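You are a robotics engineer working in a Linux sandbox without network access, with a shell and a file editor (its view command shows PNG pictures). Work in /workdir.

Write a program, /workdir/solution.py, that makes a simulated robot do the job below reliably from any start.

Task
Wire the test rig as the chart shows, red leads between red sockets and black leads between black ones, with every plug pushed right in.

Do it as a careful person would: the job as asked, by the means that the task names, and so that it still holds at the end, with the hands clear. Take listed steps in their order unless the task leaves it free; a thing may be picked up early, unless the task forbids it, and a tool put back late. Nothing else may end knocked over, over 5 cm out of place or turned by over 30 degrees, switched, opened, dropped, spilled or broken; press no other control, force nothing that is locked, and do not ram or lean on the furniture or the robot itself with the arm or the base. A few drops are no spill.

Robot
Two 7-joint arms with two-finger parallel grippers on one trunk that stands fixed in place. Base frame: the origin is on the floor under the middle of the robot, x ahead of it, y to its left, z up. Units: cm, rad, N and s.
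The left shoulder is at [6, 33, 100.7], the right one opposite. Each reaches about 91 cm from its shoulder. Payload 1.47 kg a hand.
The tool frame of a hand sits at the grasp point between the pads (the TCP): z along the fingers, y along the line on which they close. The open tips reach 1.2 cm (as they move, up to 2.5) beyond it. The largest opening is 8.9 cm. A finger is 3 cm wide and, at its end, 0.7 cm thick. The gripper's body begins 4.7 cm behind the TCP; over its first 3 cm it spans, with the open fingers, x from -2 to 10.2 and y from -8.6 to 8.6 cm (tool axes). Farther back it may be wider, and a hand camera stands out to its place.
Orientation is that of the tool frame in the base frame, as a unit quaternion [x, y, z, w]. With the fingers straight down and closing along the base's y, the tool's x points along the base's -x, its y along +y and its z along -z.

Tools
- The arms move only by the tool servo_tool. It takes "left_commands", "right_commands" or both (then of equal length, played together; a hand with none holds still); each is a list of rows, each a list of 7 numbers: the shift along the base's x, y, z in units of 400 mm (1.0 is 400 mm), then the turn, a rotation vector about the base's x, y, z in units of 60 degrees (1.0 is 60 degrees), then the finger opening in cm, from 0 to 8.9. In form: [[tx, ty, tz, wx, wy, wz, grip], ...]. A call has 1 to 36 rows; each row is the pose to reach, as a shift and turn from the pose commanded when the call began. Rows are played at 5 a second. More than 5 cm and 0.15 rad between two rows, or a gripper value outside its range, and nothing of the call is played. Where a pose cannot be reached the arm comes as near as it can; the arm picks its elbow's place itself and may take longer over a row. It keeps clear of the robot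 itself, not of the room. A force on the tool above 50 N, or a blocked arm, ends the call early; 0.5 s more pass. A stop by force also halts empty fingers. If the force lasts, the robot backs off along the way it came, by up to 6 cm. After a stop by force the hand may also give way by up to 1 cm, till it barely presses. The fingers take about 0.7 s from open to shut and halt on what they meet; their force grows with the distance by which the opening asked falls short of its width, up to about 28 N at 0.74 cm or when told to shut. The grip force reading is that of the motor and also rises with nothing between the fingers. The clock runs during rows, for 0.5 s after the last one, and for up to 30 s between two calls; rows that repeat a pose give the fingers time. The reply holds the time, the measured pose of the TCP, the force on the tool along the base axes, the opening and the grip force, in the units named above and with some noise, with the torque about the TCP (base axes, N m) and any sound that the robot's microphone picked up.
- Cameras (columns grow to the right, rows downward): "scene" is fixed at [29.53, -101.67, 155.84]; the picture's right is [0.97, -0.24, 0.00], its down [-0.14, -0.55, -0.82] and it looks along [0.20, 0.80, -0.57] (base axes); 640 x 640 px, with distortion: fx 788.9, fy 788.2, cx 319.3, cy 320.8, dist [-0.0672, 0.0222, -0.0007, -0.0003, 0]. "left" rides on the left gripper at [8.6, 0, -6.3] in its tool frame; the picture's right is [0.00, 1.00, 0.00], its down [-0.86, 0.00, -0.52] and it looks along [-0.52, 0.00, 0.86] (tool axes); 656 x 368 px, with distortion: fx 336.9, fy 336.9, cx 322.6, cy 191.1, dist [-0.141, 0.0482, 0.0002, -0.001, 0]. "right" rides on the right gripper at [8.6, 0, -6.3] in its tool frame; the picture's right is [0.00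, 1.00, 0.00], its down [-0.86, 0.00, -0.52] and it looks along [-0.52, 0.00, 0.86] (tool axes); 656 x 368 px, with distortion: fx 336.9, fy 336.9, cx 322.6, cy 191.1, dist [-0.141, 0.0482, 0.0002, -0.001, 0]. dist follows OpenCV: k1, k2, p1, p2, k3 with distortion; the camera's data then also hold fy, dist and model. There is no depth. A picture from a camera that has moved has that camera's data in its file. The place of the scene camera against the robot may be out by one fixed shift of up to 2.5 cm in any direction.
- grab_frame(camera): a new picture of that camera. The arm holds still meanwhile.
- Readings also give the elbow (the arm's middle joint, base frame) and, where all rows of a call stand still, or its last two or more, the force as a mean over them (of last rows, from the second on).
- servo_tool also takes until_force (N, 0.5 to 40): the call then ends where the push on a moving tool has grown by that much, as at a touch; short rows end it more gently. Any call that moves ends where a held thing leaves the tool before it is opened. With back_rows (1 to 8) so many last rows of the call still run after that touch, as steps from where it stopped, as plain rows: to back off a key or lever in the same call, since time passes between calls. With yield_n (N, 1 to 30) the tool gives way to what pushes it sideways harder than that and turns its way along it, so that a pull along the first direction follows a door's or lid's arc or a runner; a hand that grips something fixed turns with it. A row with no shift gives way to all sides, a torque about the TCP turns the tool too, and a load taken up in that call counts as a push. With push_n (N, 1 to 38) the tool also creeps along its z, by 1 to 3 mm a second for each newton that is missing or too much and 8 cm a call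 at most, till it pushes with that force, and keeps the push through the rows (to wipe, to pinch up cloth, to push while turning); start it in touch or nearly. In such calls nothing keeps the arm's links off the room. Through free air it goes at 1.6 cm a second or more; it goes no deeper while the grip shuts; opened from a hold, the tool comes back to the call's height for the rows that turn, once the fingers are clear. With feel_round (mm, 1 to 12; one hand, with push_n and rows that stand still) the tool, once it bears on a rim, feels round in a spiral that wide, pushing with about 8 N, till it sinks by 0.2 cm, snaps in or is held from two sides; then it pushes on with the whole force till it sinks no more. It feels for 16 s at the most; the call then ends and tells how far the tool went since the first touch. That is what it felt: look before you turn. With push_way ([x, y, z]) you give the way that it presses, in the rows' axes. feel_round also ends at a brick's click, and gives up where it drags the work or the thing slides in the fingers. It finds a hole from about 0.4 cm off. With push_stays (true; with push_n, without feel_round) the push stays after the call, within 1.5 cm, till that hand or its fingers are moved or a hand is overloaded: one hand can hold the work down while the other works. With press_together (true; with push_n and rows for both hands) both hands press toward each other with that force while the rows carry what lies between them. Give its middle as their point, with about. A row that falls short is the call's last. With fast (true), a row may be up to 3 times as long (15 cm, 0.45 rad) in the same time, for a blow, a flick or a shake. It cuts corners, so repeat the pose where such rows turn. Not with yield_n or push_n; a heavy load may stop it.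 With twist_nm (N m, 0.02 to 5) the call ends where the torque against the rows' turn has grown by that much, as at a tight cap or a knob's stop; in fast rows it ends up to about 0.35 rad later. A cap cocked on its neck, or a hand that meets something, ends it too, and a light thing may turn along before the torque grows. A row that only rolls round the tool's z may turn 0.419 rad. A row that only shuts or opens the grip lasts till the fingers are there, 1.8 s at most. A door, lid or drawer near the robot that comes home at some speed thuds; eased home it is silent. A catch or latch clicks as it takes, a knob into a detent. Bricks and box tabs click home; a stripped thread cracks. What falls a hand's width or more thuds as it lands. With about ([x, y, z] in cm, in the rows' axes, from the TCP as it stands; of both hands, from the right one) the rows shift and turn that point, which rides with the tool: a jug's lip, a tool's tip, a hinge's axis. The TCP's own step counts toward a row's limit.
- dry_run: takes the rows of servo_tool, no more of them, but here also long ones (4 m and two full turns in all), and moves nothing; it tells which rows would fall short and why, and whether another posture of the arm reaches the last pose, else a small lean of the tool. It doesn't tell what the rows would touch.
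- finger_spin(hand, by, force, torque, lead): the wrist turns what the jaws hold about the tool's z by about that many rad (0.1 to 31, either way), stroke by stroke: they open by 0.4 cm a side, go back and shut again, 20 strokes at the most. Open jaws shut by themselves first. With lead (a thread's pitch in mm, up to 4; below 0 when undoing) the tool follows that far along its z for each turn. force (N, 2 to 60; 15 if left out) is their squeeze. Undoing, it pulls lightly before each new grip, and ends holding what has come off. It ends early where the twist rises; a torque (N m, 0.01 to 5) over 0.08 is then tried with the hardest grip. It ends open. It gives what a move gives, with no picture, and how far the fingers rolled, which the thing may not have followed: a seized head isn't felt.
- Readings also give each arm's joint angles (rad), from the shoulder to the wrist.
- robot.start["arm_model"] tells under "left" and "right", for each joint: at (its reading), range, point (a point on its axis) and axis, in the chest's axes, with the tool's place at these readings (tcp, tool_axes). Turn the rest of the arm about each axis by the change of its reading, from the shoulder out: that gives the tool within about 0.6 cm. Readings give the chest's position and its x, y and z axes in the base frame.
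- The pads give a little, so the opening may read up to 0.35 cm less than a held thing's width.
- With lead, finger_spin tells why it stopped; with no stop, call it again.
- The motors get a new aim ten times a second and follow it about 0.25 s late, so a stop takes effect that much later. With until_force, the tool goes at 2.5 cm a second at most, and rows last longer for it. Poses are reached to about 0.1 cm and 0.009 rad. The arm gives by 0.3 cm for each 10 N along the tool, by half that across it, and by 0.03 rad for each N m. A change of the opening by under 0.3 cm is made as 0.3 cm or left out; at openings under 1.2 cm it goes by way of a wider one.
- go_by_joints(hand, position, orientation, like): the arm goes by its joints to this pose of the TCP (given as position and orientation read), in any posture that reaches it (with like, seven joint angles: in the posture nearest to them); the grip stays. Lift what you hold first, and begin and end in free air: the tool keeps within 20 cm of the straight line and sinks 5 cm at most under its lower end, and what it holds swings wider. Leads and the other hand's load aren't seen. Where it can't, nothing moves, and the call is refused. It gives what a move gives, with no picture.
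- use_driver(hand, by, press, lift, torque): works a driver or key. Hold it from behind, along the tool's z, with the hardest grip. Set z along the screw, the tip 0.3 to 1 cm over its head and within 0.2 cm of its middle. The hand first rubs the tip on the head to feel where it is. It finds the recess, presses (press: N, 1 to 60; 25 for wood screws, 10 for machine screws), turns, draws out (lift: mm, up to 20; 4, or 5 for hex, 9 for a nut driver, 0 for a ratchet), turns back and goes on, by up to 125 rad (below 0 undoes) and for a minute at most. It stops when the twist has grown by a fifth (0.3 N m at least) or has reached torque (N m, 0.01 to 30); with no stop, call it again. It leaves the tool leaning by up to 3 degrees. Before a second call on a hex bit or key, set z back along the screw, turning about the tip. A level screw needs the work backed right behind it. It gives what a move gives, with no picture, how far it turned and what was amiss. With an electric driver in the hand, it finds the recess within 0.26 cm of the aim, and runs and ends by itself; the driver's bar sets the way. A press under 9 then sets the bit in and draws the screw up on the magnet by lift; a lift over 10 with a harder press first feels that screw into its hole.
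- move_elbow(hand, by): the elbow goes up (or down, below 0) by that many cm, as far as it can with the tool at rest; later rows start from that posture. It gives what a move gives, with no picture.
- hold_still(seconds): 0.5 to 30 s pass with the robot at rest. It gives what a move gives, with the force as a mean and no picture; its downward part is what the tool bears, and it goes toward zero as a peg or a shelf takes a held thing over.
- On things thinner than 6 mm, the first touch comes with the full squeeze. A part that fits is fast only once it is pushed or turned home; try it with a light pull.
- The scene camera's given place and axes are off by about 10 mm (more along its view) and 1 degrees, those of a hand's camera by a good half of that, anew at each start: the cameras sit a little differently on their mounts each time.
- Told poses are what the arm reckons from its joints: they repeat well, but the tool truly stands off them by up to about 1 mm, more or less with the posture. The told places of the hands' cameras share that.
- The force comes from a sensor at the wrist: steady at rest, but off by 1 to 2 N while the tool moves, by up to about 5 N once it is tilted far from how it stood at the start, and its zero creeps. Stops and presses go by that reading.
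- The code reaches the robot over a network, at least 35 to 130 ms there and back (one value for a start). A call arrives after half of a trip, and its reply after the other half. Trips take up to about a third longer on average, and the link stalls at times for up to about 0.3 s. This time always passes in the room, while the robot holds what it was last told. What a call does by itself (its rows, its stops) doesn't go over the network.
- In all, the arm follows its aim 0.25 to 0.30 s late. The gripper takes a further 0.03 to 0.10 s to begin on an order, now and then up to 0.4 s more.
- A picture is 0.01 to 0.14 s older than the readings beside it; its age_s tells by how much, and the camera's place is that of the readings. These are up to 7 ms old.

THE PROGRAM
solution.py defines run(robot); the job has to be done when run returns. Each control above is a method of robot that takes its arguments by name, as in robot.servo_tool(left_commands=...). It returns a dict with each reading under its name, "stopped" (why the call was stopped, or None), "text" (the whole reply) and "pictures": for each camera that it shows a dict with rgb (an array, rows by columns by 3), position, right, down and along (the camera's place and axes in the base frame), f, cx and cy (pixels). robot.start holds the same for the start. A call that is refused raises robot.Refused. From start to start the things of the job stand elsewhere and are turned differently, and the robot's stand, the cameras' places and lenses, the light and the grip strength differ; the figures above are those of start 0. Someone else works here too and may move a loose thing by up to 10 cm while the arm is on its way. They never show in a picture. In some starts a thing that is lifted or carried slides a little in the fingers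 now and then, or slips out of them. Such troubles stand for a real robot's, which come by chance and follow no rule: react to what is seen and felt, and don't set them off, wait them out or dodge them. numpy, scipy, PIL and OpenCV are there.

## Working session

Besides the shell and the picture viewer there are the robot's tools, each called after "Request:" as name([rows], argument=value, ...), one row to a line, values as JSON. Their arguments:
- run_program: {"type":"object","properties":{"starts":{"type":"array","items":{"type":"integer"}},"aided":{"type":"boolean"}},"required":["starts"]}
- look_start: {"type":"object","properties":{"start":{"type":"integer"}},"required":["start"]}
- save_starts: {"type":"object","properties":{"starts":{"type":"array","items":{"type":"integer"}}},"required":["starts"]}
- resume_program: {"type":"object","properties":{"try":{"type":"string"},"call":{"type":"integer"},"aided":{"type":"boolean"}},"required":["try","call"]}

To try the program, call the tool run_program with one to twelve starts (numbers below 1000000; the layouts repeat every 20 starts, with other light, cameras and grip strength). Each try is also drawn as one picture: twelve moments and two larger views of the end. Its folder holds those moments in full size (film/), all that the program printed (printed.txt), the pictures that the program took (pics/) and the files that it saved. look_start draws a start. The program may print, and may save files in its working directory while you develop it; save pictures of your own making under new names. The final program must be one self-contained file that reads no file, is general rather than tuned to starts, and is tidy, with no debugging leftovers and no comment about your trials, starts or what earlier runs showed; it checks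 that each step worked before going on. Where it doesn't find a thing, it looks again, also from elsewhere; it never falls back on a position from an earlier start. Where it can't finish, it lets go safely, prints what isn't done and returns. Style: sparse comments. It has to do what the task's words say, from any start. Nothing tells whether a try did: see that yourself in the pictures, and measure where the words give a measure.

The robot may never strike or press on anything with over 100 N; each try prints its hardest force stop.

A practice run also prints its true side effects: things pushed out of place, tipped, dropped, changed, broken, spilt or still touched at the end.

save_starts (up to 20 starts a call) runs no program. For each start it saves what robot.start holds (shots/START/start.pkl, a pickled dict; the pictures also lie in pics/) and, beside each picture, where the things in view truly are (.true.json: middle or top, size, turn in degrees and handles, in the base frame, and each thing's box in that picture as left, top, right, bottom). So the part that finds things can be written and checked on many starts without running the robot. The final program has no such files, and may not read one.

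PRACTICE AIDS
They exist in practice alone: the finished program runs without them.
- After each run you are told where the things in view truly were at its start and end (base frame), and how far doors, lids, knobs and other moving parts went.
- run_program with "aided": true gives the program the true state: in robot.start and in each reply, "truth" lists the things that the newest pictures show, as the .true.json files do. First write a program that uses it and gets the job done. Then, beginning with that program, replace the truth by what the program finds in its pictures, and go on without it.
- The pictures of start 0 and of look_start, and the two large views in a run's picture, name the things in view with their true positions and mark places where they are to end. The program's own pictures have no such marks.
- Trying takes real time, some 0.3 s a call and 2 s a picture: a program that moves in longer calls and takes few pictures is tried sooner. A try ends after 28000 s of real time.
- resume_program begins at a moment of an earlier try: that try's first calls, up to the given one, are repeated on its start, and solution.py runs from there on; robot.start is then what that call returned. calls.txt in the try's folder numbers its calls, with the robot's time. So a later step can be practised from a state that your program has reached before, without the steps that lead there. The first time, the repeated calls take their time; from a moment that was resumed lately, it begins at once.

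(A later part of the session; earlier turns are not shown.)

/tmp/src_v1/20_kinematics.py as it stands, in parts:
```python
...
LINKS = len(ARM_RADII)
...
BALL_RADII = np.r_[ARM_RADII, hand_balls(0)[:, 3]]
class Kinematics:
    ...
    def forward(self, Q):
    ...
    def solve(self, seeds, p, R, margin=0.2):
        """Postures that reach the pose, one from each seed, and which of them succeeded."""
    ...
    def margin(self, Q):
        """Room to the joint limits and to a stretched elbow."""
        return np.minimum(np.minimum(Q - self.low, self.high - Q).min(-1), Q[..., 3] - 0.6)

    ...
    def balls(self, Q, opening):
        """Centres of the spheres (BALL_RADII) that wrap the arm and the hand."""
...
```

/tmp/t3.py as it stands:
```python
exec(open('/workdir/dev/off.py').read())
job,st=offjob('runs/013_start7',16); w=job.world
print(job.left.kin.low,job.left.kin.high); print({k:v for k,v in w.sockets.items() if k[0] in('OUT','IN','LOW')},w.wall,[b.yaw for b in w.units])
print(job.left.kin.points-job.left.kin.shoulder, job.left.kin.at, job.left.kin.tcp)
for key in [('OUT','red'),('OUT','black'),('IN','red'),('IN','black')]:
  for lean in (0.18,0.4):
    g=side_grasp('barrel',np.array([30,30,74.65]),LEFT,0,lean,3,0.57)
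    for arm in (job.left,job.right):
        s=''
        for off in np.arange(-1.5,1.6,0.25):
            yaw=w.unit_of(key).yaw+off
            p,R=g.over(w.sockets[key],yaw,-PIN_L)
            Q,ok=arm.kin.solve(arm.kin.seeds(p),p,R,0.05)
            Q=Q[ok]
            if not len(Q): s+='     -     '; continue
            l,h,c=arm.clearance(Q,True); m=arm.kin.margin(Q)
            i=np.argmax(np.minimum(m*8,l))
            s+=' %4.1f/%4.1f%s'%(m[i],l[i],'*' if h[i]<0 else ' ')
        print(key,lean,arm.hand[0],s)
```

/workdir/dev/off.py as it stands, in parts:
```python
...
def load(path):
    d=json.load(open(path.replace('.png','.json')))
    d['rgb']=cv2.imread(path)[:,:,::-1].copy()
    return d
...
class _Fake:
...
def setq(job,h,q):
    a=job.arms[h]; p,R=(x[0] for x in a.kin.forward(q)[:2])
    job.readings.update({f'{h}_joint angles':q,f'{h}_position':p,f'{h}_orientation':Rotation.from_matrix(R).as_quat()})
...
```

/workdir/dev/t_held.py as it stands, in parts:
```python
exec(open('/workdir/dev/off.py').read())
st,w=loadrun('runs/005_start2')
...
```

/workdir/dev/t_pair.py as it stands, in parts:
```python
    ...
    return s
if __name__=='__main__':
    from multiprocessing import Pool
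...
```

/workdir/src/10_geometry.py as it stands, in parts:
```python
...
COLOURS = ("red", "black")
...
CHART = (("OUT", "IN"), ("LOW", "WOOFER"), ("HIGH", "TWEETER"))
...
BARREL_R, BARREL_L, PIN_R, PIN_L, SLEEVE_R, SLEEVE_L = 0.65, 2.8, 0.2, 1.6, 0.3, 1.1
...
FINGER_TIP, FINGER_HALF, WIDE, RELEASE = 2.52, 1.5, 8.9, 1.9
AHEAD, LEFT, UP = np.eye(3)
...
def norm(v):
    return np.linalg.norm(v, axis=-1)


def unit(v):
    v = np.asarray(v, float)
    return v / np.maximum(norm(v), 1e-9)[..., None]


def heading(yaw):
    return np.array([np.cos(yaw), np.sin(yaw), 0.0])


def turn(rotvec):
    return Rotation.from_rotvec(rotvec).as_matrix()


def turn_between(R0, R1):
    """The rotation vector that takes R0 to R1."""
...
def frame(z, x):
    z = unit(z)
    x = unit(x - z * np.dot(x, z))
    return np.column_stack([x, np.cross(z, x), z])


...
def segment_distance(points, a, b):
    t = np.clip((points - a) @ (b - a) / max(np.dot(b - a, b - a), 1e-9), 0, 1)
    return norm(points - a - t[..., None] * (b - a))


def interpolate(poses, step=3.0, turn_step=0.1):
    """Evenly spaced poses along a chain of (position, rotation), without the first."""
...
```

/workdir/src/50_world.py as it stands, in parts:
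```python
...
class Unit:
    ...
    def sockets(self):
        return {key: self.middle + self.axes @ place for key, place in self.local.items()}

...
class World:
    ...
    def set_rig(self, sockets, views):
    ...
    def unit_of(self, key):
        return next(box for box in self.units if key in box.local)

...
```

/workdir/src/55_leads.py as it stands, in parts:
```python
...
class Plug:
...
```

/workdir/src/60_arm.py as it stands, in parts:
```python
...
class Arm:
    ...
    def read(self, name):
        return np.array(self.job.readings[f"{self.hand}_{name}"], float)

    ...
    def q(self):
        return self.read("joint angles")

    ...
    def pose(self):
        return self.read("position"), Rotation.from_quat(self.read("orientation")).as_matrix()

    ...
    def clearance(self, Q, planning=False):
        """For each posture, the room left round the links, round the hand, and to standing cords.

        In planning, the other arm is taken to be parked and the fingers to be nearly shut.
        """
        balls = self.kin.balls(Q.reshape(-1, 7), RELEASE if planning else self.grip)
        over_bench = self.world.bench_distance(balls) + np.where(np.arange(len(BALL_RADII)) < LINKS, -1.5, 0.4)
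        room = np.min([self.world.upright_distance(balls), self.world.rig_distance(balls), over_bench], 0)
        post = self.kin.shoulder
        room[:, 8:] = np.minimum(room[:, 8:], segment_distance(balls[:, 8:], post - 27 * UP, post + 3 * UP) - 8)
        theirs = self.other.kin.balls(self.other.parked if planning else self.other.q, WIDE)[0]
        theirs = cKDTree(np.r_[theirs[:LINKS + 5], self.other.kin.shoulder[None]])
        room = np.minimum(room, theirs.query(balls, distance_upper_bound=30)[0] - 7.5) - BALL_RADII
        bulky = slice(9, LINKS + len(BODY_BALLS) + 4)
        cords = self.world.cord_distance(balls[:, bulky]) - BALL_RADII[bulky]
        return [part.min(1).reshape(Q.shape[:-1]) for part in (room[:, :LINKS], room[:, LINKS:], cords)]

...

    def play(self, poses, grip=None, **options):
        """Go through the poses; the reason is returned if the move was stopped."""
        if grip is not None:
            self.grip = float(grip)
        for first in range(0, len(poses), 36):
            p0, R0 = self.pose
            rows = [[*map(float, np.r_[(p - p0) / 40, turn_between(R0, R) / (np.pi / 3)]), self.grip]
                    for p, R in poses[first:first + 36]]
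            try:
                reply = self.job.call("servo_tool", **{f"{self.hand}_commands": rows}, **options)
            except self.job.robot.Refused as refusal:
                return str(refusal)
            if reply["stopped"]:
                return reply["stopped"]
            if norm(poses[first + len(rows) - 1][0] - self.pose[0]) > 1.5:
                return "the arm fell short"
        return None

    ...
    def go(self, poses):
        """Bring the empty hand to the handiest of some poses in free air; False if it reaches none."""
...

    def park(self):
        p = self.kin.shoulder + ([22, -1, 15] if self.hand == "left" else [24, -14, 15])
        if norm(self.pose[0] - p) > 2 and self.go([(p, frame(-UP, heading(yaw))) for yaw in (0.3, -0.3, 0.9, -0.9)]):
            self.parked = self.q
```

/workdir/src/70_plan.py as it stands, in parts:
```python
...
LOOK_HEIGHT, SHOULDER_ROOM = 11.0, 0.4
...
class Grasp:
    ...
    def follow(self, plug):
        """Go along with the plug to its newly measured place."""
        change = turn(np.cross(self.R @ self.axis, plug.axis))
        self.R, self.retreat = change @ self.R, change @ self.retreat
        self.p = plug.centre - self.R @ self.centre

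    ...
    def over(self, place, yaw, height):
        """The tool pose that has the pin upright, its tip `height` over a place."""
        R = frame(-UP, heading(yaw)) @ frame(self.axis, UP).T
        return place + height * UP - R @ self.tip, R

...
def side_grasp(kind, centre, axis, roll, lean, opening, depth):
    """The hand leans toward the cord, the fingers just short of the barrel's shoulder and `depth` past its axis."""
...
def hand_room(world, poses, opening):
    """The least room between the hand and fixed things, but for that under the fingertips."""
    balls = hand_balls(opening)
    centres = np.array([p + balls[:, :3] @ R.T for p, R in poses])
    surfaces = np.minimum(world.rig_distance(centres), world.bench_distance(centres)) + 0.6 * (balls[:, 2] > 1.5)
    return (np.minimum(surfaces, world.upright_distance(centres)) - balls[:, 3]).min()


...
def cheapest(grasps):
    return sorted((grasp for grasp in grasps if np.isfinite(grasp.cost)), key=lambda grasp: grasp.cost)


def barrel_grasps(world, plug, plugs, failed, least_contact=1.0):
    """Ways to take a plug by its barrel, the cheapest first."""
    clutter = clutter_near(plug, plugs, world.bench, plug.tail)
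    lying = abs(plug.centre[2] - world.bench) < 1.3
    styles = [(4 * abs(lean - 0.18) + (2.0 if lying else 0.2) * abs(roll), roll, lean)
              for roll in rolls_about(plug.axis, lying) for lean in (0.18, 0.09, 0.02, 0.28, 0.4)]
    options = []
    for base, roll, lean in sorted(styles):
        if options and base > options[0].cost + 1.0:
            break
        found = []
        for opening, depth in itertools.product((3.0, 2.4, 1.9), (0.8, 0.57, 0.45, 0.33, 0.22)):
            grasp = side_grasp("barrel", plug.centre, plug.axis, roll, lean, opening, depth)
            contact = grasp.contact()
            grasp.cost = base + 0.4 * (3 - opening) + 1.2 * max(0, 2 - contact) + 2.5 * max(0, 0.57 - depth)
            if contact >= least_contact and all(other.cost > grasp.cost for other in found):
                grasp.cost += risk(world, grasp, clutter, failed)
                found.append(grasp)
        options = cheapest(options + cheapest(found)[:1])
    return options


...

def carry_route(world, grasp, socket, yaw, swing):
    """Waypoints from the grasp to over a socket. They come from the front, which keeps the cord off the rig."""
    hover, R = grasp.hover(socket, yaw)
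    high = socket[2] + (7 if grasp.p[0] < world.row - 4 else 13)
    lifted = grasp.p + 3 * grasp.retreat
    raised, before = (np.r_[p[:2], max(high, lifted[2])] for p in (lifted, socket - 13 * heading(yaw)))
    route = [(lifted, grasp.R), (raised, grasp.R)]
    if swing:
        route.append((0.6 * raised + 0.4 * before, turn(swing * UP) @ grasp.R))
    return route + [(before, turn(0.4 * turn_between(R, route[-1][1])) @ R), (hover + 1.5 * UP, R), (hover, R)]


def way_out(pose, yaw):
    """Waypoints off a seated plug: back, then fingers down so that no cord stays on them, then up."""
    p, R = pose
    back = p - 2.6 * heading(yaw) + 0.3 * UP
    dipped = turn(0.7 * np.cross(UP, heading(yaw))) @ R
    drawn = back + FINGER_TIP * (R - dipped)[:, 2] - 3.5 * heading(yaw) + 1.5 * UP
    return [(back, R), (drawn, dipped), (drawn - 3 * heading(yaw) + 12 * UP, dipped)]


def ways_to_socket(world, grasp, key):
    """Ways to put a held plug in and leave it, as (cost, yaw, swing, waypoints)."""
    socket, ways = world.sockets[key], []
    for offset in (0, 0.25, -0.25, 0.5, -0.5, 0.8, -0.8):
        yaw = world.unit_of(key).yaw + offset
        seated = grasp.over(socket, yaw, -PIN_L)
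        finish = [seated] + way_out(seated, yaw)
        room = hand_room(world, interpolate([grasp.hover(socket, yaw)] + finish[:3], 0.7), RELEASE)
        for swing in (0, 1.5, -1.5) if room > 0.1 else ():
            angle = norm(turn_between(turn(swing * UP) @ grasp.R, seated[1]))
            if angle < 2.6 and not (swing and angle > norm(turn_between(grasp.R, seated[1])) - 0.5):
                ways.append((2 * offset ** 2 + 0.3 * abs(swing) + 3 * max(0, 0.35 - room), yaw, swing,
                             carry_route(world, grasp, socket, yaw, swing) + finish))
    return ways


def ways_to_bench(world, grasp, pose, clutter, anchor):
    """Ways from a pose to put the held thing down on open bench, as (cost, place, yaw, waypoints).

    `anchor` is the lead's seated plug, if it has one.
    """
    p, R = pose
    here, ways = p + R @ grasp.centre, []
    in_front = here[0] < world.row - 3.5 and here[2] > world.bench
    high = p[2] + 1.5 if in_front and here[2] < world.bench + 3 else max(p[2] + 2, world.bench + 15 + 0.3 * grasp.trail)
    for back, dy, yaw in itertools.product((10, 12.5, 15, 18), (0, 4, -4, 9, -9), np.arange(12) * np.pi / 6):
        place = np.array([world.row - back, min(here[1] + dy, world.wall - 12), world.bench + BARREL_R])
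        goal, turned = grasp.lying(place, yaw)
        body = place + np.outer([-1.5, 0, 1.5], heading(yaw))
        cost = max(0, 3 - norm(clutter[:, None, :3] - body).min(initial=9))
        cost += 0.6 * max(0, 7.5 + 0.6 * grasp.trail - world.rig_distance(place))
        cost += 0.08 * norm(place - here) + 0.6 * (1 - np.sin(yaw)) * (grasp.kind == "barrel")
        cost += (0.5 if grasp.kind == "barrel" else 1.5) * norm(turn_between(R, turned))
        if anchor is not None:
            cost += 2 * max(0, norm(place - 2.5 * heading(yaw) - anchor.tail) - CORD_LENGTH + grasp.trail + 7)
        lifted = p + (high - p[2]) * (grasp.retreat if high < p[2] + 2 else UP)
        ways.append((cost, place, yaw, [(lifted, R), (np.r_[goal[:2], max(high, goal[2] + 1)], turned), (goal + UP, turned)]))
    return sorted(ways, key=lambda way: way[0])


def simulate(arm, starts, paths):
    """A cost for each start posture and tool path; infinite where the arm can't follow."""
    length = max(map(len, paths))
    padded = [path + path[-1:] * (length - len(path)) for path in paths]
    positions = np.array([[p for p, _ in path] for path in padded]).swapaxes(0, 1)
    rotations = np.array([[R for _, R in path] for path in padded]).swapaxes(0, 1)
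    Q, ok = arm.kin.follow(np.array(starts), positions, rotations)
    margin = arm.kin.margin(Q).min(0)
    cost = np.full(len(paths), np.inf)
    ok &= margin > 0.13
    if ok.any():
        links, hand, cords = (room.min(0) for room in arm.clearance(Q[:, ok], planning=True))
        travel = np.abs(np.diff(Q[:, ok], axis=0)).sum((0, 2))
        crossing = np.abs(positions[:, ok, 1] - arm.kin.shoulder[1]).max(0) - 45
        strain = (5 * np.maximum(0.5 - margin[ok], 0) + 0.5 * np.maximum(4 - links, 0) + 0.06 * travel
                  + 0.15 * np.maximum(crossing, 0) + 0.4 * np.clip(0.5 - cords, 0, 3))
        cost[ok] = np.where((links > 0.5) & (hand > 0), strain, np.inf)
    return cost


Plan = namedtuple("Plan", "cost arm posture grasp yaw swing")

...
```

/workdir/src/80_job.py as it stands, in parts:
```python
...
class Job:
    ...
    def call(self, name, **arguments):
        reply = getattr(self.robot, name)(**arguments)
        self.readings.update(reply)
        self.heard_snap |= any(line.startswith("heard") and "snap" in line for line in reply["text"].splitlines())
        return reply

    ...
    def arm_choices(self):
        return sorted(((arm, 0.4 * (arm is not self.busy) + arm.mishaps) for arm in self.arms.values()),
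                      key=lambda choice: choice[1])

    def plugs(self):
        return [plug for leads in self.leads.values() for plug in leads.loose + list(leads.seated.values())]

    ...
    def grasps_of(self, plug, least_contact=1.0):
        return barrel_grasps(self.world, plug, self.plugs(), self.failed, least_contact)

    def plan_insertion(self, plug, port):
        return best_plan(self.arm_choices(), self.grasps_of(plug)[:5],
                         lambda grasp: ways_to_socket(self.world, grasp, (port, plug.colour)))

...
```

View /workdir/start0/pics/000_scene.png

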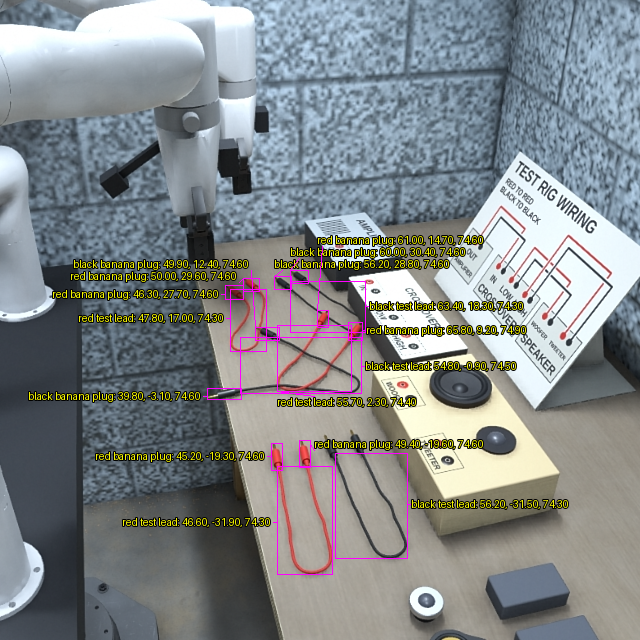

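```bash
cd /workdir && python3 - <<'E'
import re
s=open('src/60_arm.py').read()
old=s[s.index("        post = self.kin.shoulder\n"):s.index("        bulky = ")]
new='''        for arm, girth in ((self, 6.5), (self.other, 12.5 if self.hand == "right" else 7.5)):
            post = segment_distance(balls[:, 8:], arm.kin.shoulder - 30 * UP, arm.kin.shoulder + 3 * UP)
            room[:, 8:] = np.minimum(room[:, 8:], post - girth)
        theirs = cKDTree(self.other.kin.balls(self.other.parked if planning else self.other.q, WIDE)[0, :LINKS + 5])
        room = np.minimum(room, theirs.query(balls, distance_upper_bound=30)[0] - 7.5) - BALL_RADII
'''
open('src/60_arm.py','w').write(s.replace(old,new))
E
sed -i 's/for lean in (0.18,0.4):/for lean in (0.18,0.28):/; s/np.arange(-1.5,1.6,0.25)/np.arange(-1.0,1.6,0.25)/' /tmp/t3.py; python3 /tmp/t3.py | sed 1d | grep -v '^ \[\|^\[\['; python3 - <<'E'
import pickle,glob,numpy as np
for S in range(20):
    st=pickle.load(open(glob.glob(f'/workdir/runs/00[67]_start{S}')[0]+'/state.pkl','rb')); k=st['sockets']
    print(S,'wall %.0f'%st.get('wall',0),' '.join('%s %.0f,%.0f'%(p[:2],*k[p,'red'][:2]) for p in ("OUT","IN","LOW","HIGH","WOOFER","TWEETER")))
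E
```

```text
{('OUT', 'red'): array([48.06, 29.62, 80.37]), ('OUT', 'black'): array([48.49, 26.25, 80.37]), ('IN', 'red'): array([44.19, 16.76, 79.83]), ('IN', 'black'): array([44.21, 13.36, 79.83]), ('LOW', 'red'): array([44.26,  7.76, 79.83]), ('LOW', 'black'): array([44.28,  4.36, 79.83])} 48.621798902960336 [np.float64(0.12829998560191086), np.float64(0.007460746673711167), np.float64(-0.17786622906773233)]
('OUT', 'red') 0.18 l   0.2/-5.7   0.2/-1.1   0.2/ 4.3   0.0/ 1.8   0.1/ 0.7   0.1/ 2.6   0.2/ 4.6   0.4/ 3.4*  0.3/ 1.3*  0.2/-2.5*  0.2/ 0.5*
('OUT', 'red') 0.18 r      -          -          -       0.4/-1.1   0.7/ 0.3   0.7/ 5.0   0.4/ 6.3   0.3/ 2.9*  0.2/ 1.3*  0.0/-2.5*  0.6/ 0.5*
('OUT', 'red') 0.28 l   0.3/-5.3   0.3/-0.5   0.2/ 4.4   0.1/ 3.1   0.2/ 2.9   0.3/ 2.0   0.6/ 1.8   0.4/ 5.0   0.3/ 2.4   0.6/-0.4   0.4/ 1.7 
('OUT', 'red') 0.28 r      -          -          -       0.4/-0.6   0.8/ 0.7   0.7/ 5.2   0.5/ 8.4   0.4/ 4.9   0.4/ 2.4   0.0/-0.4   0.6/ 1.7 
('OUT', 'black') 0.18 l   0.2/-2.3   0.3/ 2.5   0.2/ 5.9   0.1/ 2.5   0.1/ 1.9   0.2/ 4.5   0.2/ 2.6*  0.4/ 3.5*  0.2/ 0.6*  0.4/-2.5*  0.3/ 0.9*
('OUT', 'black') 0.18 r      -          -      -0.2/-1.6   0.6/-0.3   0.6/ 2.2   0.6/ 6.3   0.3/ 6.3*  0.2/ 3.2*  0.2/ 0.6*  0.0/-2.5*  0.6/ 0.9*
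('OUT', 'black') 0.28 l   0.2/-1.9   0.3/ 2.8   0.2/ 7.1   0.1/ 4.2   0.3/ 2.5   0.4/ 1.7   0.8/ 2.3   0.5/ 5.0   0.3/ 1.6   0.2/-0.4*  0.7/ 2.1 
('OUT', 'black') 0.28 r      -          -      -0.0/-0.9   0.6/ 0.2   0.8/ 2.6   0.7/ 7.7   0.4/ 8.3   0.4/ 5.2   0.2/ 1.6   0.0/-0.4*  0.7/ 2.1 
('IN', 'red') 0.18 l   0.2/ 5.3   0.2/ 4.8   0.0/-14.8   0.1/ 3.6   0.2/ 3.5   0.2/ 5.7   0.2/ 5.7   0.3/ 5.7*  0.5/ 5.7*  0.4/ 2.1*  0.2/-2.6*
('IN', 'red') 0.18 r      -      -0.2/-3.1   0.6/-1.6   0.6/-1.0   0.5/ 3.3   0.6/ 5.7   0.4/ 5.7   0.2/ 2.7*  0.1/ 0.9*  0.3/ 2.1*  0.3/-2.6*
('IN', 'red') 0.28 l   0.2/ 5.7   0.2/ 5.8   0.0/-14.4   0.2/ 2.2   0.2/ 3.5   0.2/ 6.7   0.3/ 6.2   0.4/ 7.9*  0.5/ 6.9*  0.7/ 2.8*  0.3/-0.8*
('IN', 'red') 0.28 r      -       0.1/-2.4   0.7/-1.1   0.6/-0.5   0.5/ 3.6   0.7/ 7.9   0.5/ 7.9   0.4/ 1.8*  0.3/ 2.0*  0.4/ 2.8*  0.5/-0.8*
('IN', 'black') 0.18 l   0.3/ 5.7   0.2/ 5.7   0.0/ 1.7   0.1/ 5.7   0.3/ 5.7   0.2/ 5.7   0.2/ 5.7   0.4/ 5.7*  0.5/ 5.7*  0.5/ 2.4*  0.6/-0.8*
('IN', 'black') 0.18 r      -       0.4/-1.1   0.6/-0.4   0.5/ 1.3   0.6/ 5.7   0.6/ 5.7   0.4/ 5.7   0.1/ 3.2*  0.1/ 0.5*  0.4/ 2.4*  0.1/-0.8*
('IN', 'black') 0.28 l   0.3/ 7.9   0.2/ 6.9   0.1/ 2.7   0.3/ 1.8   0.3/ 5.1   0.3/ 7.7   0.3/ 7.9   0.4/ 7.1*  0.6/ 6.8*  0.5/ 3.0*  0.9/ 0.2*
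('IN', 'black') 0.28 r      -       0.4/-0.4   0.6/ 0.1   0.5/ 1.7   0.6/ 6.4   0.6/ 7.9   0.4/ 7.9   0.3/ 1.9*  0.3/ 1.9*  0.4/ 3.0*  0.0/ 0.2*
0 wall 49 OU 68,31 IN 70,17 LO 71,8 HI 71,-1 WO 66,-16 TW 66,-29
1 wall 59 OU 59,41 IN 56,27 LO 56,18 HI 57,9 WO 58,-6 TW 56,-19
2 wall 49 OU 68,31 IN 66,17 LO 66,8 HI 65,-1 WO 67,-16 TW 65,-29
3 wall 53 OU 63,36 IN 59,23 LO 60,14 HI 61,5 WO 61,-9 TW 60,-23
4 wall 49 OU 64,30 IN 68,16 LO 68,7 HI 68,-2 WO 67,-16 TW 67,-29
5 wall 54 OU 51,35 IN 50,22 LO 50,13 HI 50,4 WO 49,-10 TW 50,-23
6 wall 49 OU 64,30 IN 67,16 LO 67,7 HI 66,-2 WO 65,-16 TW 64,-29
7 wall 48 OU 48,30 IN 44,17 LO 44,8 HI 44,-1 WO 48,-15 TW 45,-28
8 wall 59 OU 54,41 IN 51,28 LO 51,19 HI 51,10 WO 53,-5 TW 50,-18
9 wall 49 OU 48,31 IN 44,18 LO 43,9 HI 43,-0 WO 46,-14 TW 46,-27
10 wall 49 OU 45,30 IN 46,17 LO 46,8 HI 46,-1 WO 49,-15 TW 48,-28
11 wall 58 OU 57,40 IN 60,26 LO 60,17 HI 60,8 WO 59,-6 TW 57,-19Traceback (most recent call last):
  File "<stdin>", line 3, in <module>
FileNotFoundError: [Errno 2] No such file or directory: '/workdir/runs/007_start12/state.pkl'
```

```bash
cd /workdir && python3 - <<'E'
s=open('src/70_plan.py').read()
def rep(s,a,b):
    assert s.count(a)==1,(s.count(a),a)
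    return s.replace(a,b)
s=rep(s,'''def barrel_grasps(world, plug, plugs, failed, least_contact=1.0):''','''def barrel_grasps(world, plug, plugs, failed, least_contact=1.0, leans=(0.18, 0.09, 0.02, 0.28, 0.4)):''')
s=rep(s,"for lean in (0.18, 0.09, 0.02, 0.28, 0.4)]","for lean in leans]")
a=s.index("def carry_route("); b=s.index("def way_out(")
s=s[:a]+'''def carry_route(world, grasp, socket, yaw, swing, front):
    """Waypoints from the grasp to over a socket. They come from the front, which keeps the cord off the rig."""
    hover, R = grasp.hover(socket, yaw)
    high = socket[2] + (7 if grasp.p[0] < world.row - 4 else 13)
    lifted = grasp.p + 3 * grasp.retreat
    raised, before = (np.r_[p[:2], max(high, lifted[2])] for p in (lifted, socket - front * heading(yaw)))
    route = [(lifted, grasp.R), (raised, grasp.R)]
    if swing:
        route.append((0.6 * raised + 0.4 * before, turn(swing * UP) @ grasp.R))
    return route + [(before, turn(0.4 * turn_between(R, route[-1][1])) @ R), (hover + 1.5 * UP, R), (hover, R)]


'''+s[b:]
a=s.index("def ways_to_socket("); b=s.index("def ways_to_bench(")
s=s[:a]+'''Way = namedtuple("Way", "cost yaw route finish")


def ways_to_socket(world, grasp, key):
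    """Ways to carry a held plug to a socket (route), put it in and leave it (finish), the cheapest first."""
    socket, ways = world.sockets[key], []
    for offset in (0, 0.25, -0.25, 0.42, -0.42, 0.6, -0.6, 0.8, -0.8, 1.05):
        yaw = world.unit_of(key).yaw + offset
        seated = grasp.over(socket, yaw, -PIN_L)
        finish = [seated] + way_out(seated, yaw)
        room = hand_room(world, interpolate([grasp.hover(socket, yaw)] + finish[:3], 0.7), RELEASE)
        for swing, front in itertools.product((0, 1.5, -1.5), (13, 6)) if room > 0.1 else ():
            angle = norm(turn_between(turn(swing * UP) @ grasp.R, seated[1]))
            if angle < 2.6 and not (swing and angle > norm(turn_between(grasp.R, seated[1])) - 0.5):
                cost = 1.5 * offset ** 2 + 0.3 * abs(swing) + 3 * max(0, 0.35 - room) + 0.1 * (13 - front)
                ways.append(Way(cost, yaw, carry_route(world, grasp, socket, yaw, swing, front), finish))
    return sorted(ways, key=lambda way: way.cost)


'''+s[b:]
a=s.index('Plan = namedtuple(')
s=s[:a]+'''Plan = namedtuple("Plan", "cost arm posture grasp")


def best_plan(arms, grasps, ways_of):
    """The best arm, posture and grasp; arms are (arm, cost), and ways_of(grasp) lists the ways on."""
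    best = Plan(np.inf, None, None, None)
    for grasp in grasps:
        look, ways = (grasp.p + LOOK_HEIGHT * grasp.retreat, grasp.R), None
        for arm, extra in arms:
            base = grasp.cost + extra
            if best.cost < base + 1.2 or norm(grasp.p - arm.kin.shoulder) > 92:
                continue
            ways = ways_of(grasp) if ways is None else ways
            postures = arm.postures(*look, planning=True)[:10]
            for first in range(0, len(ways) if len(postures) else 0, 8):
                some = [way for way in ways[first:first + 8] if base + way.cost + 1.2 < best.cost]
                if not some:
                    break
                paths = [interpolate([look, (grasp.p, grasp.R)] + way.route + way.finish, 5.0, 0.2) for way in some]
                cost = simulate(arm, np.repeat(postures, len(some), 0), paths * len(postures))
                cost += base + np.tile([way.cost for way in some], len(postures))
                if cost.min() < best.cost:
                    best = Plan(cost.min(), arm, postures[cost.argmin() // len(some)], grasp)
    return best if best.arm else None
'''
s=rep(s,"ok &= margin > 0.13","ok &= margin > 0.06")
s=rep(s,"strain = (5 * np.maximum(0.5 - margin[ok], 0) +","strain = (4 * np.maximum(0.45 - margin[ok], 0) + 10 * np.maximum(0.18 - margin[ok], 0) +")
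open('src/70_plan.py','w').write(s)

s=open('src/60_arm.py').read()
a=s.index("    def park(self):")
s=s[:a]+'''    def park(self):
        """Hold the hand high over the shoulder, out of the other arm's way."""
        p = self.kin.shoulder + [32, -1 if self.hand == "left" else -8, 33]
        poses = [(p, turn(roll * ahead) @ frame(ahead, UP)) for ahead in [unit([1, 0, -0.6])] for roll in (0, 0.8, -0.8)]
        if norm(self.pose[0] - p) > 2 and self.go(poses):
            self.parked = self.q
'''
s=rep(s,'''    def play(self, poses, grip=None, **options):''','''    def rows(self, poses):
        p0, R0 = self.pose
        rows, last = [], np.zeros(3)
        for p, R in poses:
            w = turn_between(R0, R)
            last = min((w, w - 2 * np.pi * unit(w)), key=lambda option: norm(option - last))
            rows.append([*map(float, np.r_[(p - p0) / 40, last / (np.pi / 3)]), self.grip])
        return {f"{self.hand}_commands": rows}

    def can_follow(self, waypoints):
        """Ask the controller whether it would reach all of a path."""
        for size in np.arange(1, 6, 0.5):
            poses = interpolate([self.pose] + waypoints, 5 * size, 0.2 * size)
            if len(poses) <= 36:
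                break
        try:
            return "fall short" not in self.job.robot.dry_run(**self.rows(poses))["text"]
        except self.job.robot.Refused:
            return True

    def play(self, poses, grip=None, **options):''')
s=rep(s,'''            p0, R0 = self.pose
            rows = [[*map(float, np.r_[(p - p0) / 40, turn_between(R0, R) / (np.pi / 3)]), self.grip]
                    for p, R in poses[first:first + 36]]
            try:
                reply = self.job.call("servo_tool", **{f"{self.hand}_commands": rows}, **options)
''','''            some = poses[first:first + 36]
            try:
                reply = self.job.call("servo_tool", **self.rows(some), **options)
''')
s=rep(s,"poses[first + len(rows) - 1][0]","some[-1][0]")
open('src/60_arm.py','w').write(s)
E
cat > /tmp/t4.py <<'E'
exec(open('/workdir/dev/off.py').read())
def mk(S):
    run=glob.glob(f'runs/00[67]_start{S}')[0]
    job=Job(_Fake(S)); st=pickle.load(open(run+'/state.pkl','rb'))
    job.world.set_rig(st['sockets'],[]); job.world.wall=st['wall']-0.5
    for a in job.arms.values():
        p=a.kin.shoulder+[32,-1 if a.hand=='left' else -8,33]
        Q,ok=a.kin.solve(a.q[None],p,frame(unit([1,0,-0.6]),UP)); setq(job,a.hand,Q[0]); a.parked=Q[0]
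    return job
def one(S):
    job=mk(S); w=job.world; out=f'== {S} row {w.row:.0f} park {job.left.parked} {job.right.parked}\n'; t=time.time(); n=0
    for key in w.sockets:
        if key[0] in ('LOW','WOOFER') : continue
        order=[p for l in CHART[::-1] for p in l[::-1]]
        w.filled={k for k in w.sockets if k!=key and order.index(k[0])<=order.index(key[0])+(key[0]=='IN')*0}
        line=f'{key[0][:4]:4s} {key[1][0]} '
        for yaw in (1.57,0,-1.57,3.14):
            plug=Plug(key[1],np.array([w.row-12,min(w.sockets[key][1]+5,w.wall-14),w.bench+0.65]),heading(yaw))
            job.leads[key[1]].loose=[plug]
            p=job.plan_insertion(plug,key[0]); n+=1
            line+='|      None     ' if p is None else f'| {p.arm.hand[0]} {p.cost:4.1f} lean {abs(p.grasp.axis[2]):.2f}'
        job.leads[key[1]].loose=[]
        out+=line+'\n'
    return out+f'time/plan {(time.time()-t)/n:.1f}\n'
if __name__=='__main__':
    from multiprocessing import Pool
    cv2.setNumThreads(1)
    for s in Pool(2).imap(one,[int(a) for a in sys.argv[1:]]): print(s,end='',flush=True)
E
python3 - <<'E'
s=open('/workdir/src/80_job.py').read()
def rep(s,a,b):
    assert s.count(a)==1,(s.count(a),a)
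    return s.replace(a,b)
s=rep(s,'''        return best_plan(self.arm_choices(), self.grasps_of(plug)[:5],
''','''        grasps = self.grasps_of(plug)[:4]
        for lean in (0.28, 0.4):
            grasps += barrel_grasps(self.world, plug, self.plugs(), self.failed, 0.9, [lean])[:1]
        return best_plan(self.arm_choices(), cheapest(grasps),
''')
open('/workdir/src/80_job.py','w').write(s)
E
export OMP_NUM_THREADS=1 OPENBLAS_NUM_THREADS=1; time python3 /tmp/t4.py 7 10 9 0
```

```text
== 7 row 44 park [-0.76 -1.11  0.23  2.18  0.74  1.14 -0.53] [ 1.86 -1.63 -0.07  2.3  -1.65  1.94 -2.85]
OUT  r | r  7.2 lean 0.18|      None     |      None     |      None     
OUT  b | r  5.3 lean 0.18|      None     |      None     |      None     
IN   r | r  3.9 lean 0.18| r  4.4 lean 0.18| r  3.9 lean 0.18| r  3.3 lean 0.18
IN   b | r  2.8 lean 0.18| r  2.9 lean 0.18| r  2.5 lean 0.18| r  4.7 lean 0.09
HIGH r | r  1.7 lean 0.18| l  3.3 lean 0.28| r  1.9 lean 0.18| l  1.5 lean 0.18
HIGH b | l  1.1 lean 0.18| l  2.9 lean 0.28| l  1.2 lean 0.18| l  2.8 lean 0.09
TWEE r | r  2.8 lean 0.18| l  4.4 lean 0.18| r  3.2 lean 0.18| l  4.9 lean 0.02
TWEE b | r  4.8 lean 0.18| r  4.3 lean 0.09| r  3.5 lean 0.18| l  6.1 lean 0.02
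time/plan 2.8
== 10 row 46 park [-0.62 -1.08  0.21  2.19  0.62  1.07 -0.45] [ 1.87 -1.63 -0.07  2.31 -1.65  1.94 -2.85]
OUT  r |      None     |      None     |      None     |      None     
OUT  b | r  5.9 lean 0.18|      None     | l  4.8 lean 0.28|      None     
IN   r | r  3.9 lean 0.18| r  4.1 lean 0.18| r  3.7 lean 0.18| r  4.0 lean 0.18
IN   b | r  2.7 lean 0.18| r  2.9 lean 0.18| r  2.4 lean 0.18| r  4.5 lean 0.09
HIGH r | l  1.7 lean 0.18| l  3.2 lean 0.28| l  1.5 lean 0.18| l  1.5 lean 0.18
HIGH b | l  1.1 lean 0.18| l  2.8 lean 0.28| l  1.1 lean 0.18| l  2.8 lean 0.09
TWEE r | r  2.9 lean 0.18| l  4.8 lean 0.18| r  3.3 lean 0.18| l  4.0 lean 0.02
TWEE b | r  4.3 lean 0.18| r  3.8 lean 0.09| r  3.1 lean 0.18| r  4.7 lean 0.02
time/plan 2.6
== 9 row 43 park [ 2.03 -1.4  -0.12  2.19 -1.57  2.07 -2.85] [-0.22 -0.97 -0.1   2.2   0.24  0.93 -0.36]
OUT  r |      None     |      None     | l  7.0 lean 0.28|      None     
OUT  b | r  6.1 lean 0.18|      None     |      None     |      None     
IN   r | r  4.0 lean 0.18| r  5.2 lean 0.28| l  5.2 lean 0.02| r  3.3 lean 0.18
IN   b | r  3.3 lean 0.18| r  3.5 lean 0.18| r  3.0 lean 0.18| r  4.5 lean 0.02
HIGH r | r  1.8 lean 0.18| l  3.4 lean 0.28| r  1.7 lean 0.18| l  1.7 lean 0.18
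HIGH b | l  1.0 lean 0.18| l  2.8 lean 0.28| l  1.4 lean 0.18| l  3.3 lean 0.09
TWEE r | r  3.1 lean 0.18| l  5.2 lean 0.28| r  3.3 lean 0.18| l  4.1 lean 0.02
TWEE b | r  4.4 lean 0.18| r  3.8 lean 0.09| r  3.2 lean 0.18| l  5.5 lean 0.02
time/plan 2.9
== 0 row 71 park [-0.39 -1.05  0.15  2.21  0.41  0.97 -0.29] [-0.25 -0.97 -0.08  2.2   0.27  0.94 -0.38]
OUT  r | l  4.8 lean 0.28| l  6.9 lean 0.39| l  4.7 lean 0.18| l  6.3 lean 0.09
OUT  b | l  3.3 lean 0.09| l  2.2 lean 0.18| l  2.7 lean 0.09| l  4.0 lean 0.18
IN   r | l  1.8 lean 0.18| l  2.7 lean 0.18| l  1.9 lean 0.18| l  2.0 lean 0.18
IN   b | l  1.8 lean 0.18| l  2.5 lean 0.18| l  1.0 lean 0.18| l  3.8 lean 0.09
HIGH r | l  1.6 lean 0.18| r  2.2 lean 0.18| l  0.8 lean 0.18| l  0.8 lean 0.18
HIGH b | r  1.4 lean 0.18| r  2.9 lean 0.18| l  0.8 lean 0.18| l  2.1 lean 0.09
TWEE r |      None     | r  3.7 lean 0.18|      None     |      None     
TWEE b |      None     | r  2.3 lean 0.18|      None     | r  4.1 lean 0.02
time/plan 1.5
real	2m55.987s
user	5m9.918s
sys	0m1.917s
```

```bash
cd /workdir && cat > /tmp/t5.py <<'E'
exec(open('/tmp/t4.py').read().split("if __name__")[0])
def dbg(S,key,pyaw,hand,lean,filled=None,dx=-12,dy=5):
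    job=mk(S); w=job.world; arm=job.arms[hand]
    order=[p for l in CHART[::-1] for p in l[::-1]]
    w.filled={k for k in w.sockets if k!=key and order.index(k[0])<=order.index(key[0])} if filled is None else filled
    plug=Plug(key[1],np.array([w.row+dx,min(w.sockets[key][1]+dy,w.wall-14),w.bench+0.65]),heading(pyaw))
    g=barrel_grasps(w,plug,[],[],0.9,[lean])[0]
    look=(g.p+LOOK_HEIGHT*g.retreat,g.R); P=arm.postures(*look,planning=True)
    print('==',S,key,pyaw,hand,lean,w.sockets[key],'postures',len(P),'grasp %.2f'%g.cost)
    by={}
    for way in ways_to_socket(w,g,key):
        wp=[look,(g.p,g.R)]+way.route+way.finish
        path=interpolate(wp,5,0.2); idx=np.cumsum([len(interpolate(wp[i:i+2],5,0.2)) for i in range(len(wp)-1)])
        Q,ok=arm.kin.follow(P,np.array([[p]*len(P) for p,_ in path]),np.array([[R]*len(P) for _,R in path]))
        m=arm.kin.margin(Q); l,h,c=arm.clearance(Q,True)
        sc=np.minimum(m.min(0)*8,np.minimum(l.min(0),h.min(0)*5+0.5))-5*~ok; i=sc.argmax(); k=m[:,i].argmin(); k2=l[:,i].argmin(); k3=h[:,i].argmin()
        J=np.minimum(Q[k,i]-arm.kin.low,arm.kin.high-Q[k,i]).argmin()
        leg=lambda k: np.searchsorted(idx,k,side='right')-len(wp)+1+4
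        t=(sc[i],f'off {way.yaw-w.unit_of(key).yaw:5.2f} n{len(way.route)} ok {ok[i]:d} margin {m[k,i]:.2f} J{J+1} leg {leg(k)} links {l[k2,i]:.1f} leg {leg(k2)} hand {h[k3,i]:.1f} leg {leg(k3)} q {Q[idx[-4]-1,i]}')
        o=round(way.yaw,2)
        if o not in by or by[o][0]<t[0]: by[o]=t
    for o in sorted(by): print('  ',by[o][1])
if __name__=='__main__':
    dbg(10,('OUT','red'),1.57,'left',0.28)
    dbg(10,('OUT','red'),-1.57,'left',0.28)
    dbg(10,('OUT','red'),1.57,'right',0.18)
    dbg(0,('TWEETER','red'),1.57,'right',0.18)
    dbg(0,('TWEETER','red'),-1.57,'right',0.18)
E
python3 /tmp/t5.py
```

```text
== 10 ('OUT', 'red') 1.57 left 0.28 [45.45 29.63 80.38] postures 7 grasp 1.12
   off -0.80 n5 ok 1 margin 0.16 J7 leg 1 links -6.7 leg 1 hand 0.5 leg 0 q [ 0.    0.22 -0.54  2.73  1.72  1.36 -2.89]
   off -0.60 n5 ok 1 margin 0.07 J7 leg 0 links -3.2 leg 1 hand 0.5 leg 0 q [-0.76  0.11  0.28  2.86  1.96  1.19 -2.98]
   off -0.42 n5 ok 0 margin 0.02 J7 leg 0 links 0.0 leg 0 hand 0.5 leg 0 q [-0.7   0.04  0.34  2.96  2.28  1.18 -3.04]
   off -0.25 n5 ok 0 margin -0.02 J7 leg 0 links 0.7 leg 3 hand 0.5 leg 0 q [ 2.37  0.02 -2.55  3.03  2.64  1.19 -3.07]
   off  0.00 n5 ok 0 margin -0.60 J1 leg 3 links -3.8 leg 3 hand 0.5 leg 0 q [ 2.55  0.05 -2.38  3.06  3.26  1.17 -3.12]
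   off  0.25 n6 ok 0 margin -0.03 J4 leg 2 links -1.3 leg 1 hand 0.3 leg 0 q [-1.56 -1.19  2.43  2.99  0.7  -1.16  1.15]
   off  0.42 n6 ok 1 margin 0.05 J4 leg -3 links -1.8 leg 2 hand 0.1 leg 0 q [-0.48 -1.88  2.45  2.79  2.14  0.33  0.36]
== 10 ('OUT', 'red') -1.57 left 0.28 [45.45 29.63 80.38] postures 5 grasp 1.46
   off -0.80 n6 ok 1 margin -0.66 J3 leg 2 links -6.7 leg 1 hand -1.1 leg -3 q [ 3.12 -0.22 -3.65  2.73  1.72  1.36 -2.9 ]
   off -0.60 n6 ok 1 margin 0.08 J7 leg 0 links -3.2 leg 1 hand 0.5 leg -5 q [-0.44  0.1  -0.04  2.86  1.97  1.22 -2.97]
   off -0.42 n5 ok 0 margin 0.04 J4 leg -2 links 0.6 leg 3 hand 0.5 leg -4 q [ 1.34  0.65 -1.41  3.03  2.59  1.63 -2.59]
   off -0.25 n6 ok 0 margin -0.01 J7 leg 0 links 0.9 leg 3 hand 0.5 leg -5 q [-1.1  -0.03  0.92  3.03  2.65  1.19 -3.06]
   off  0.00 n5 ok 0 margin -0.16 J6 leg 1 links -1.9 leg 2 hand 0.5 leg -6 q [-2.   -1.29  2.38  2.94  0.37 -1.74  1.07]
   off  0.25 n5 ok 1 margin -0.02 J4 leg -3 links -1.5 leg -3 hand 0.3 leg 0 q [-0.44 -1.9   2.51  2.8   2.66  0.34 -0.12]
   off  0.42 n5 ok 1 margin 0.13 J4 leg -2 links -2.1 leg 1 hand 0.1 leg 0 q [-0.61 -1.79  2.38  2.75  2.24  0.22  0.16]
== 10 ('OUT', 'red') 1.57 right 0.18 [45.45 29.63 80.38] postures 4 grasp 0.00
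   off -0.80 n5 ok 0 margin -0.44 J4 leg -3 links 1.3 leg -3 hand -2.9 leg -1 q [ 1.29  1.19 -0.71  0.46 -0.03  1.44  1.89]
   off -0.60 n5 ok 0 margin -0.33 J4 leg -3 links -6.3 leg 3 hand -2.7 leg -3 q [ 1.33  1.45 -0.92  0.27 -0.11  1.71  1.85]
   off -0.42 n5 ok 0 margin -0.23 J4 leg -2 links -13.2 leg 3 hand -2.9 leg 2 q [ 1.68  1.32 -1.28  0.67  0.19  1.53  1.96]
   off -0.25 n5 ok 0 margin -0.52 J4 leg 2 links -10.0 leg 1 hand -2.1 leg -2 q [ 1.56  1.7  -1.27  0.42 -0.07  1.41  1.79]
   off  0.00 n5 ok 1 margin -0.07 J4 leg -3 links -6.3 leg 1 hand 0.5 leg 0 q [ 1.56  1.16 -0.39  1.18 -1.24  1.12  2.24]
   off  0.25 n5 ok 1 margin 0.30 J7 leg -4 links -3.2 leg -2 hand 0.3 leg 0 q [ 1.57  0.99 -0.41  1.48 -1.59  0.89  2.48]
   off  0.42 n5 ok 1 margin 0.30 J7 leg -4 links -1.6 leg -2 hand 0.1 leg 0 q [ 1.57  0.92 -0.45  1.61 -1.87  0.77  2.67]Traceback (most recent call last):
  File "/tmp/t5.py", line 27, in <module>
    dbg(0,('TWEETER','red'),1.57,'right',0.18)
    ~~~^^^^^^^^^^^^^^^^^^^^^^^^^^^^^^^^^^^^^^^
  File "/tmp/t5.py", line 7, in dbg
    g=barrel_grasps(w,plug,[],[],0.9,[lean])[0]
      ~~~~~~~~~~~~~~~~~~~~~~~~~~~~~~~~~~~~~~^^^
IndexError: list index out of range
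```

```bash
cd /workdir && python3 - <<'E'
s=open('/tmp/t4.py').read()
a=s.index("    for key in w.sockets:"); b=s.index("        line=f'")
s=s[:a]+'''    K=lambda *ps:{(p,c) for p in ps for c in COLOURS}
    done=K('LOW','HIGH','WOOFER','TWEETER')
    R,B='red','black'
    for key,filled in [(('OUT',R),done),(('OUT',B),done|{('OUT',R),('IN',R)}),(('IN',R),done|{('OUT',R)}),(('IN',B),done|K('OUT')|{('IN',R)}),
         (('TWEETER',R),set()),(('TWEETER',B),set()),(('TWEETER',R),{('TWEETER',B)}),(('TWEETER',B),{('TWEETER',R)}),(('WOOFER',R),K('TWEETER','HIGH')|{('WOOFER',B)}),(('WOOFER',B),K('TWEETER','HIGH')|{('WOOFER',R)})]:
        w.filled=filled
'''+s[b:]
s=s.replace("w.row-12","w.sockets[key][0]-12").replace("{key[1][0]} '","{key[1][0]} {len(filled):2d} '")
open('/tmp/t4.py','w').write(s)
E
export OMP_NUM_THREADS=1 OPENBLAS_NUM_THREADS=1; time python3 /tmp/t4.py 7 10 9 0
```

```text
== 7 row 44 park [-0.76 -1.11  0.23  2.18  0.74  1.14 -0.53] [ 1.86 -1.63 -0.07  2.3  -1.65  1.94 -2.85]
OUT  r  8 | r  6.9 lean 0.18| r  9.4 lean 0.39|      None     |      None     
OUT  b 10 | r  5.6 lean 0.09|      None     |      None     |      None     
IN   r  9 | r  3.8 lean 0.18| r  4.4 lean 0.18| r  3.9 lean 0.18| r  3.2 lean 0.18
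IN   b 11 | r  2.8 lean 0.18| r  2.9 lean 0.18| r  2.5 lean 0.18| r  4.7 lean 0.09
TWEE r  0 | r  2.8 lean 0.18| r  3.9 lean 0.18| r  3.1 lean 0.18| l  5.5 lean 0.02
TWEE b  0 | r  3.0 lean 0.18| r  4.3 lean 0.09| r  3.4 lean 0.18| l  5.9 lean 0.02
TWEE r  1 | r  2.8 lean 0.18| l  4.4 lean 0.18| r  3.1 lean 0.18| l  5.5 lean 0.02
TWEE b  1 | r  4.8 lean 0.18| r  4.3 lean 0.09| r  3.5 lean 0.18| l  6.1 lean 0.02
WOOF r  5 | l  1.6 lean 0.18| l  2.2 lean 0.18| l  2.1 lean 0.18| l  3.2 lean 0.02
WOOF b  5 | l  1.9 lean 0.18| l  2.4 lean 0.18| l  1.7 lean 0.18| l  3.6 lean 0.02
time/plan 2.3
== 10 row 46 park [-0.62 -1.08  0.21  2.19  0.62  1.07 -0.45] [ 1.87 -1.63 -0.07  2.31 -1.65  1.94 -2.85]
OUT  r  8 |      None     |      None     | l  7.0 lean 0.09|      None     
OUT  b 10 | r  6.0 lean 0.18|      None     | l  4.9 lean 0.28|      None     
IN   r  9 | r  3.8 lean 0.18| r  4.1 lean 0.18| r  3.7 lean 0.18| r  3.8 lean 0.18
IN   b 11 | r  2.7 lean 0.18| r  2.9 lean 0.18| r  2.4 lean 0.18| r  4.5 lean 0.09
TWEE r  0 | r  2.9 lean 0.18| r  3.6 lean 0.18| r  2.9 lean 0.18| l  5.1 lean 0.02
TWEE b  0 | r  3.1 lean 0.18| r  3.6 lean 0.09| r  2.9 lean 0.18| r  5.6 lean 0.02
TWEE r  1 | r  2.9 lean 0.18| l  4.7 lean 0.18| r  3.2 lean 0.18| l  5.1 lean 0.02
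TWEE b  1 | r  3.8 lean 0.18| r  3.6 lean 0.09| r  2.9 lean 0.18| r  5.6 lean 0.02
WOOF r  5 | l  1.3 lean 0.18| l  1.9 lean 0.18| l  1.4 lean 0.18| l  2.9 lean 0.02
WOOF b  5 | l  1.7 lean 0.18| l  2.4 lean 0.18| l  1.5 lean 0.18| l  3.4 lean 0.02
time/plan 2.3
== 9 row 43 park [ 2.03 -1.4  -0.12  2.19 -1.57  2.07 -2.85] [-0.22 -0.97 -0.1   2.2   0.24  0.93 -0.36]
OUT  r  8 | l  7.0 lean 0.28|      None     |      None     |      None     
OUT  b 10 |      None     |      None     |      None     |      None     
IN   r  9 | r  3.9 lean 0.18| r  5.1 lean 0.28| l  5.1 lean 0.02| r  3.2 lean 0.18
IN   b 11 | r  3.3 lean 0.18| r  3.5 lean 0.18| r  3.0 lean 0.18| r  4.8 lean 0.02
TWEE r  0 | r  3.1 lean 0.18| r  3.5 lean 0.18| r  3.0 lean 0.18| l  5.4 lean 0.02
TWEE b  0 | r  3.5 lean 0.18| r  3.2 lean 0.18| r  2.9 lean 0.18| r  6.0 lean 0.02
TWEE r  1 | r  3.1 lean 0.18| l  5.5 lean 0.28| r  3.4 lean 0.18| l  5.4 lean 0.02
TWEE b  1 | r  4.2 lean 0.18| r  3.2 lean 0.18| r  2.9 lean 0.18| r  6.0 lean 0.02
WOOF r  5 | l  1.1 lean 0.18| l  1.8 lean 0.18| l  1.3 lean 0.18| l  2.8 lean 0.02
WOOF b  5 | l  1.6 lean 0.18| l  2.3 lean 0.18| l  1.9 lean 0.18| l  3.5 lean 0.02
time/plan 2.3
== 0 row 71 park [-0.39 -1.05  0.15  2.21  0.41  0.97 -0.29] [-0.25 -0.97 -0.08  2.2   0.27  0.94 -0.38]
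OUT  r  8 | l  2.3 lean 0.18| l  2.4 lean 0.18| l  1.3 lean 0.18| l  2.1 lean 0.09
OUT  b 10 | l  2.0 lean 0.18| l  2.4 lean 0.18| l  1.3 lean 0.18| l  4.4 lean 0.09
IN   r  9 | l  1.7 lean 0.18| l  2.5 lean 0.18| l  1.1 lean 0.18| l  1.3 lean 0.18
IN   b 11 | l  1.8 lean 0.18| l  2.5 lean 0.18| l  1.0 lean 0.18| l  3.2 lean 0.09
TWEE r  0 | r  1.9 lean 0.18| r  2.8 lean 0.18| r  2.0 lean 0.18| r  4.9 lean 0.02
TWEE b  0 | r  2.0 lean 0.18| r  3.1 lean 0.09| r  1.9 lean 0.18| r  4.2 lean 0.02
TWEE r  1 | r  1.9 lean 0.18| r  4.2 lean 0.09| r  2.6 lean 0.18| r  4.9 lean 0.02
TWEE b  1 | r  3.0 lean 0.18| r  3.1 lean 0.09| r  1.9 lean 0.18| r  4.5 lean 0.02
WOOF r  5 | r  1.5 lean 0.18| l  2.6 lean 0.18| l  1.1 lean 0.18| l  2.8 lean 0.02
WOOF b  5 | r  1.7 lean 0.18| r  2.3 lean 0.18| l  1.6 lean 0.18| l  3.4 lean 0.02
time/plan 1.1
real	3m4.602s
user	5m19.606s
sys	0m1.775s
```

```bash
cd /workdir && cat > /tmp/t6.py <<'E'
exec(open('/tmp/t5.py').read().split("if __name__")[0])
rng=np.random.default_rng(0)
def table(S,key,filled):
    job=mk(S); w=job.world; w.filled=filled; print('==',S,key,w.sockets[key],'wall',w.wall,'unit yaw %.2f'%w.unit_of(key).yaw)
    for lean in (0.18,0.28,0.4):
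        g=side_grasp('barrel',np.array([30,30,74.65]),LEFT,0,lean,3,0.57)
        for arm in (job.left,job.right):
          for off in np.arange(-0.6,1.6,0.3):
            yaw=w.unit_of(key).yaw+off
            p,R=g.over(w.sockets[key],yaw,-PIN_L)
            hr=hand_room(w,[(p,R)],RELEASE)
            Q,ok=arm.kin.solve(rng.uniform(arm.kin.low,arm.kin.high,(300,7)),p,R,0.05)
            Q=Q[ok]
            if not len(Q) or hr<0: continue
            l,h,c=arm.clearance(Q,True); m=arm.kin.margin(Q)
            i=np.argmax(np.minimum(m*8,l))
            if min(m[i]*8,l[i])<1.5: continue
            P=arm.kin.forward(Q[i])[2][0]
            print(lean,arm.hand[0],'off %4.1f room %.1f margin %.2f links %.1f'%(off,hr,m[i],l[i]),Q[i],'elbow',P[3].round(),'wrist',P[4].round())
if __name__=='__main__':
    K=lambda *ps:{(p,c) for p in ps for c in COLOURS}
    done=K('LOW','HIGH','WOOFER','TWEETER')
    table(10,('OUT','red'),done)
    table(9,('OUT','black'),done|{('OUT','red'),('IN','red')})
E
python3 /tmp/t6.py
```

```text
Traceback (most recent call last):
  File "/tmp/t6.py", line 1, in <module>
    exec(open('/tmp/t5.py').read().split("if __name__")[0])
    ~~~~^^^^^^^^^^^^^^^^^^^^^^^^^^^^^^^^^^^^^^^^^^^^^^^^^^^
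  File "<string>", line 1
    exec(open('/tmp/t4.py').read().split("
                                         ^
SyntaxError: unterminated string literal (detected at line 1)
```

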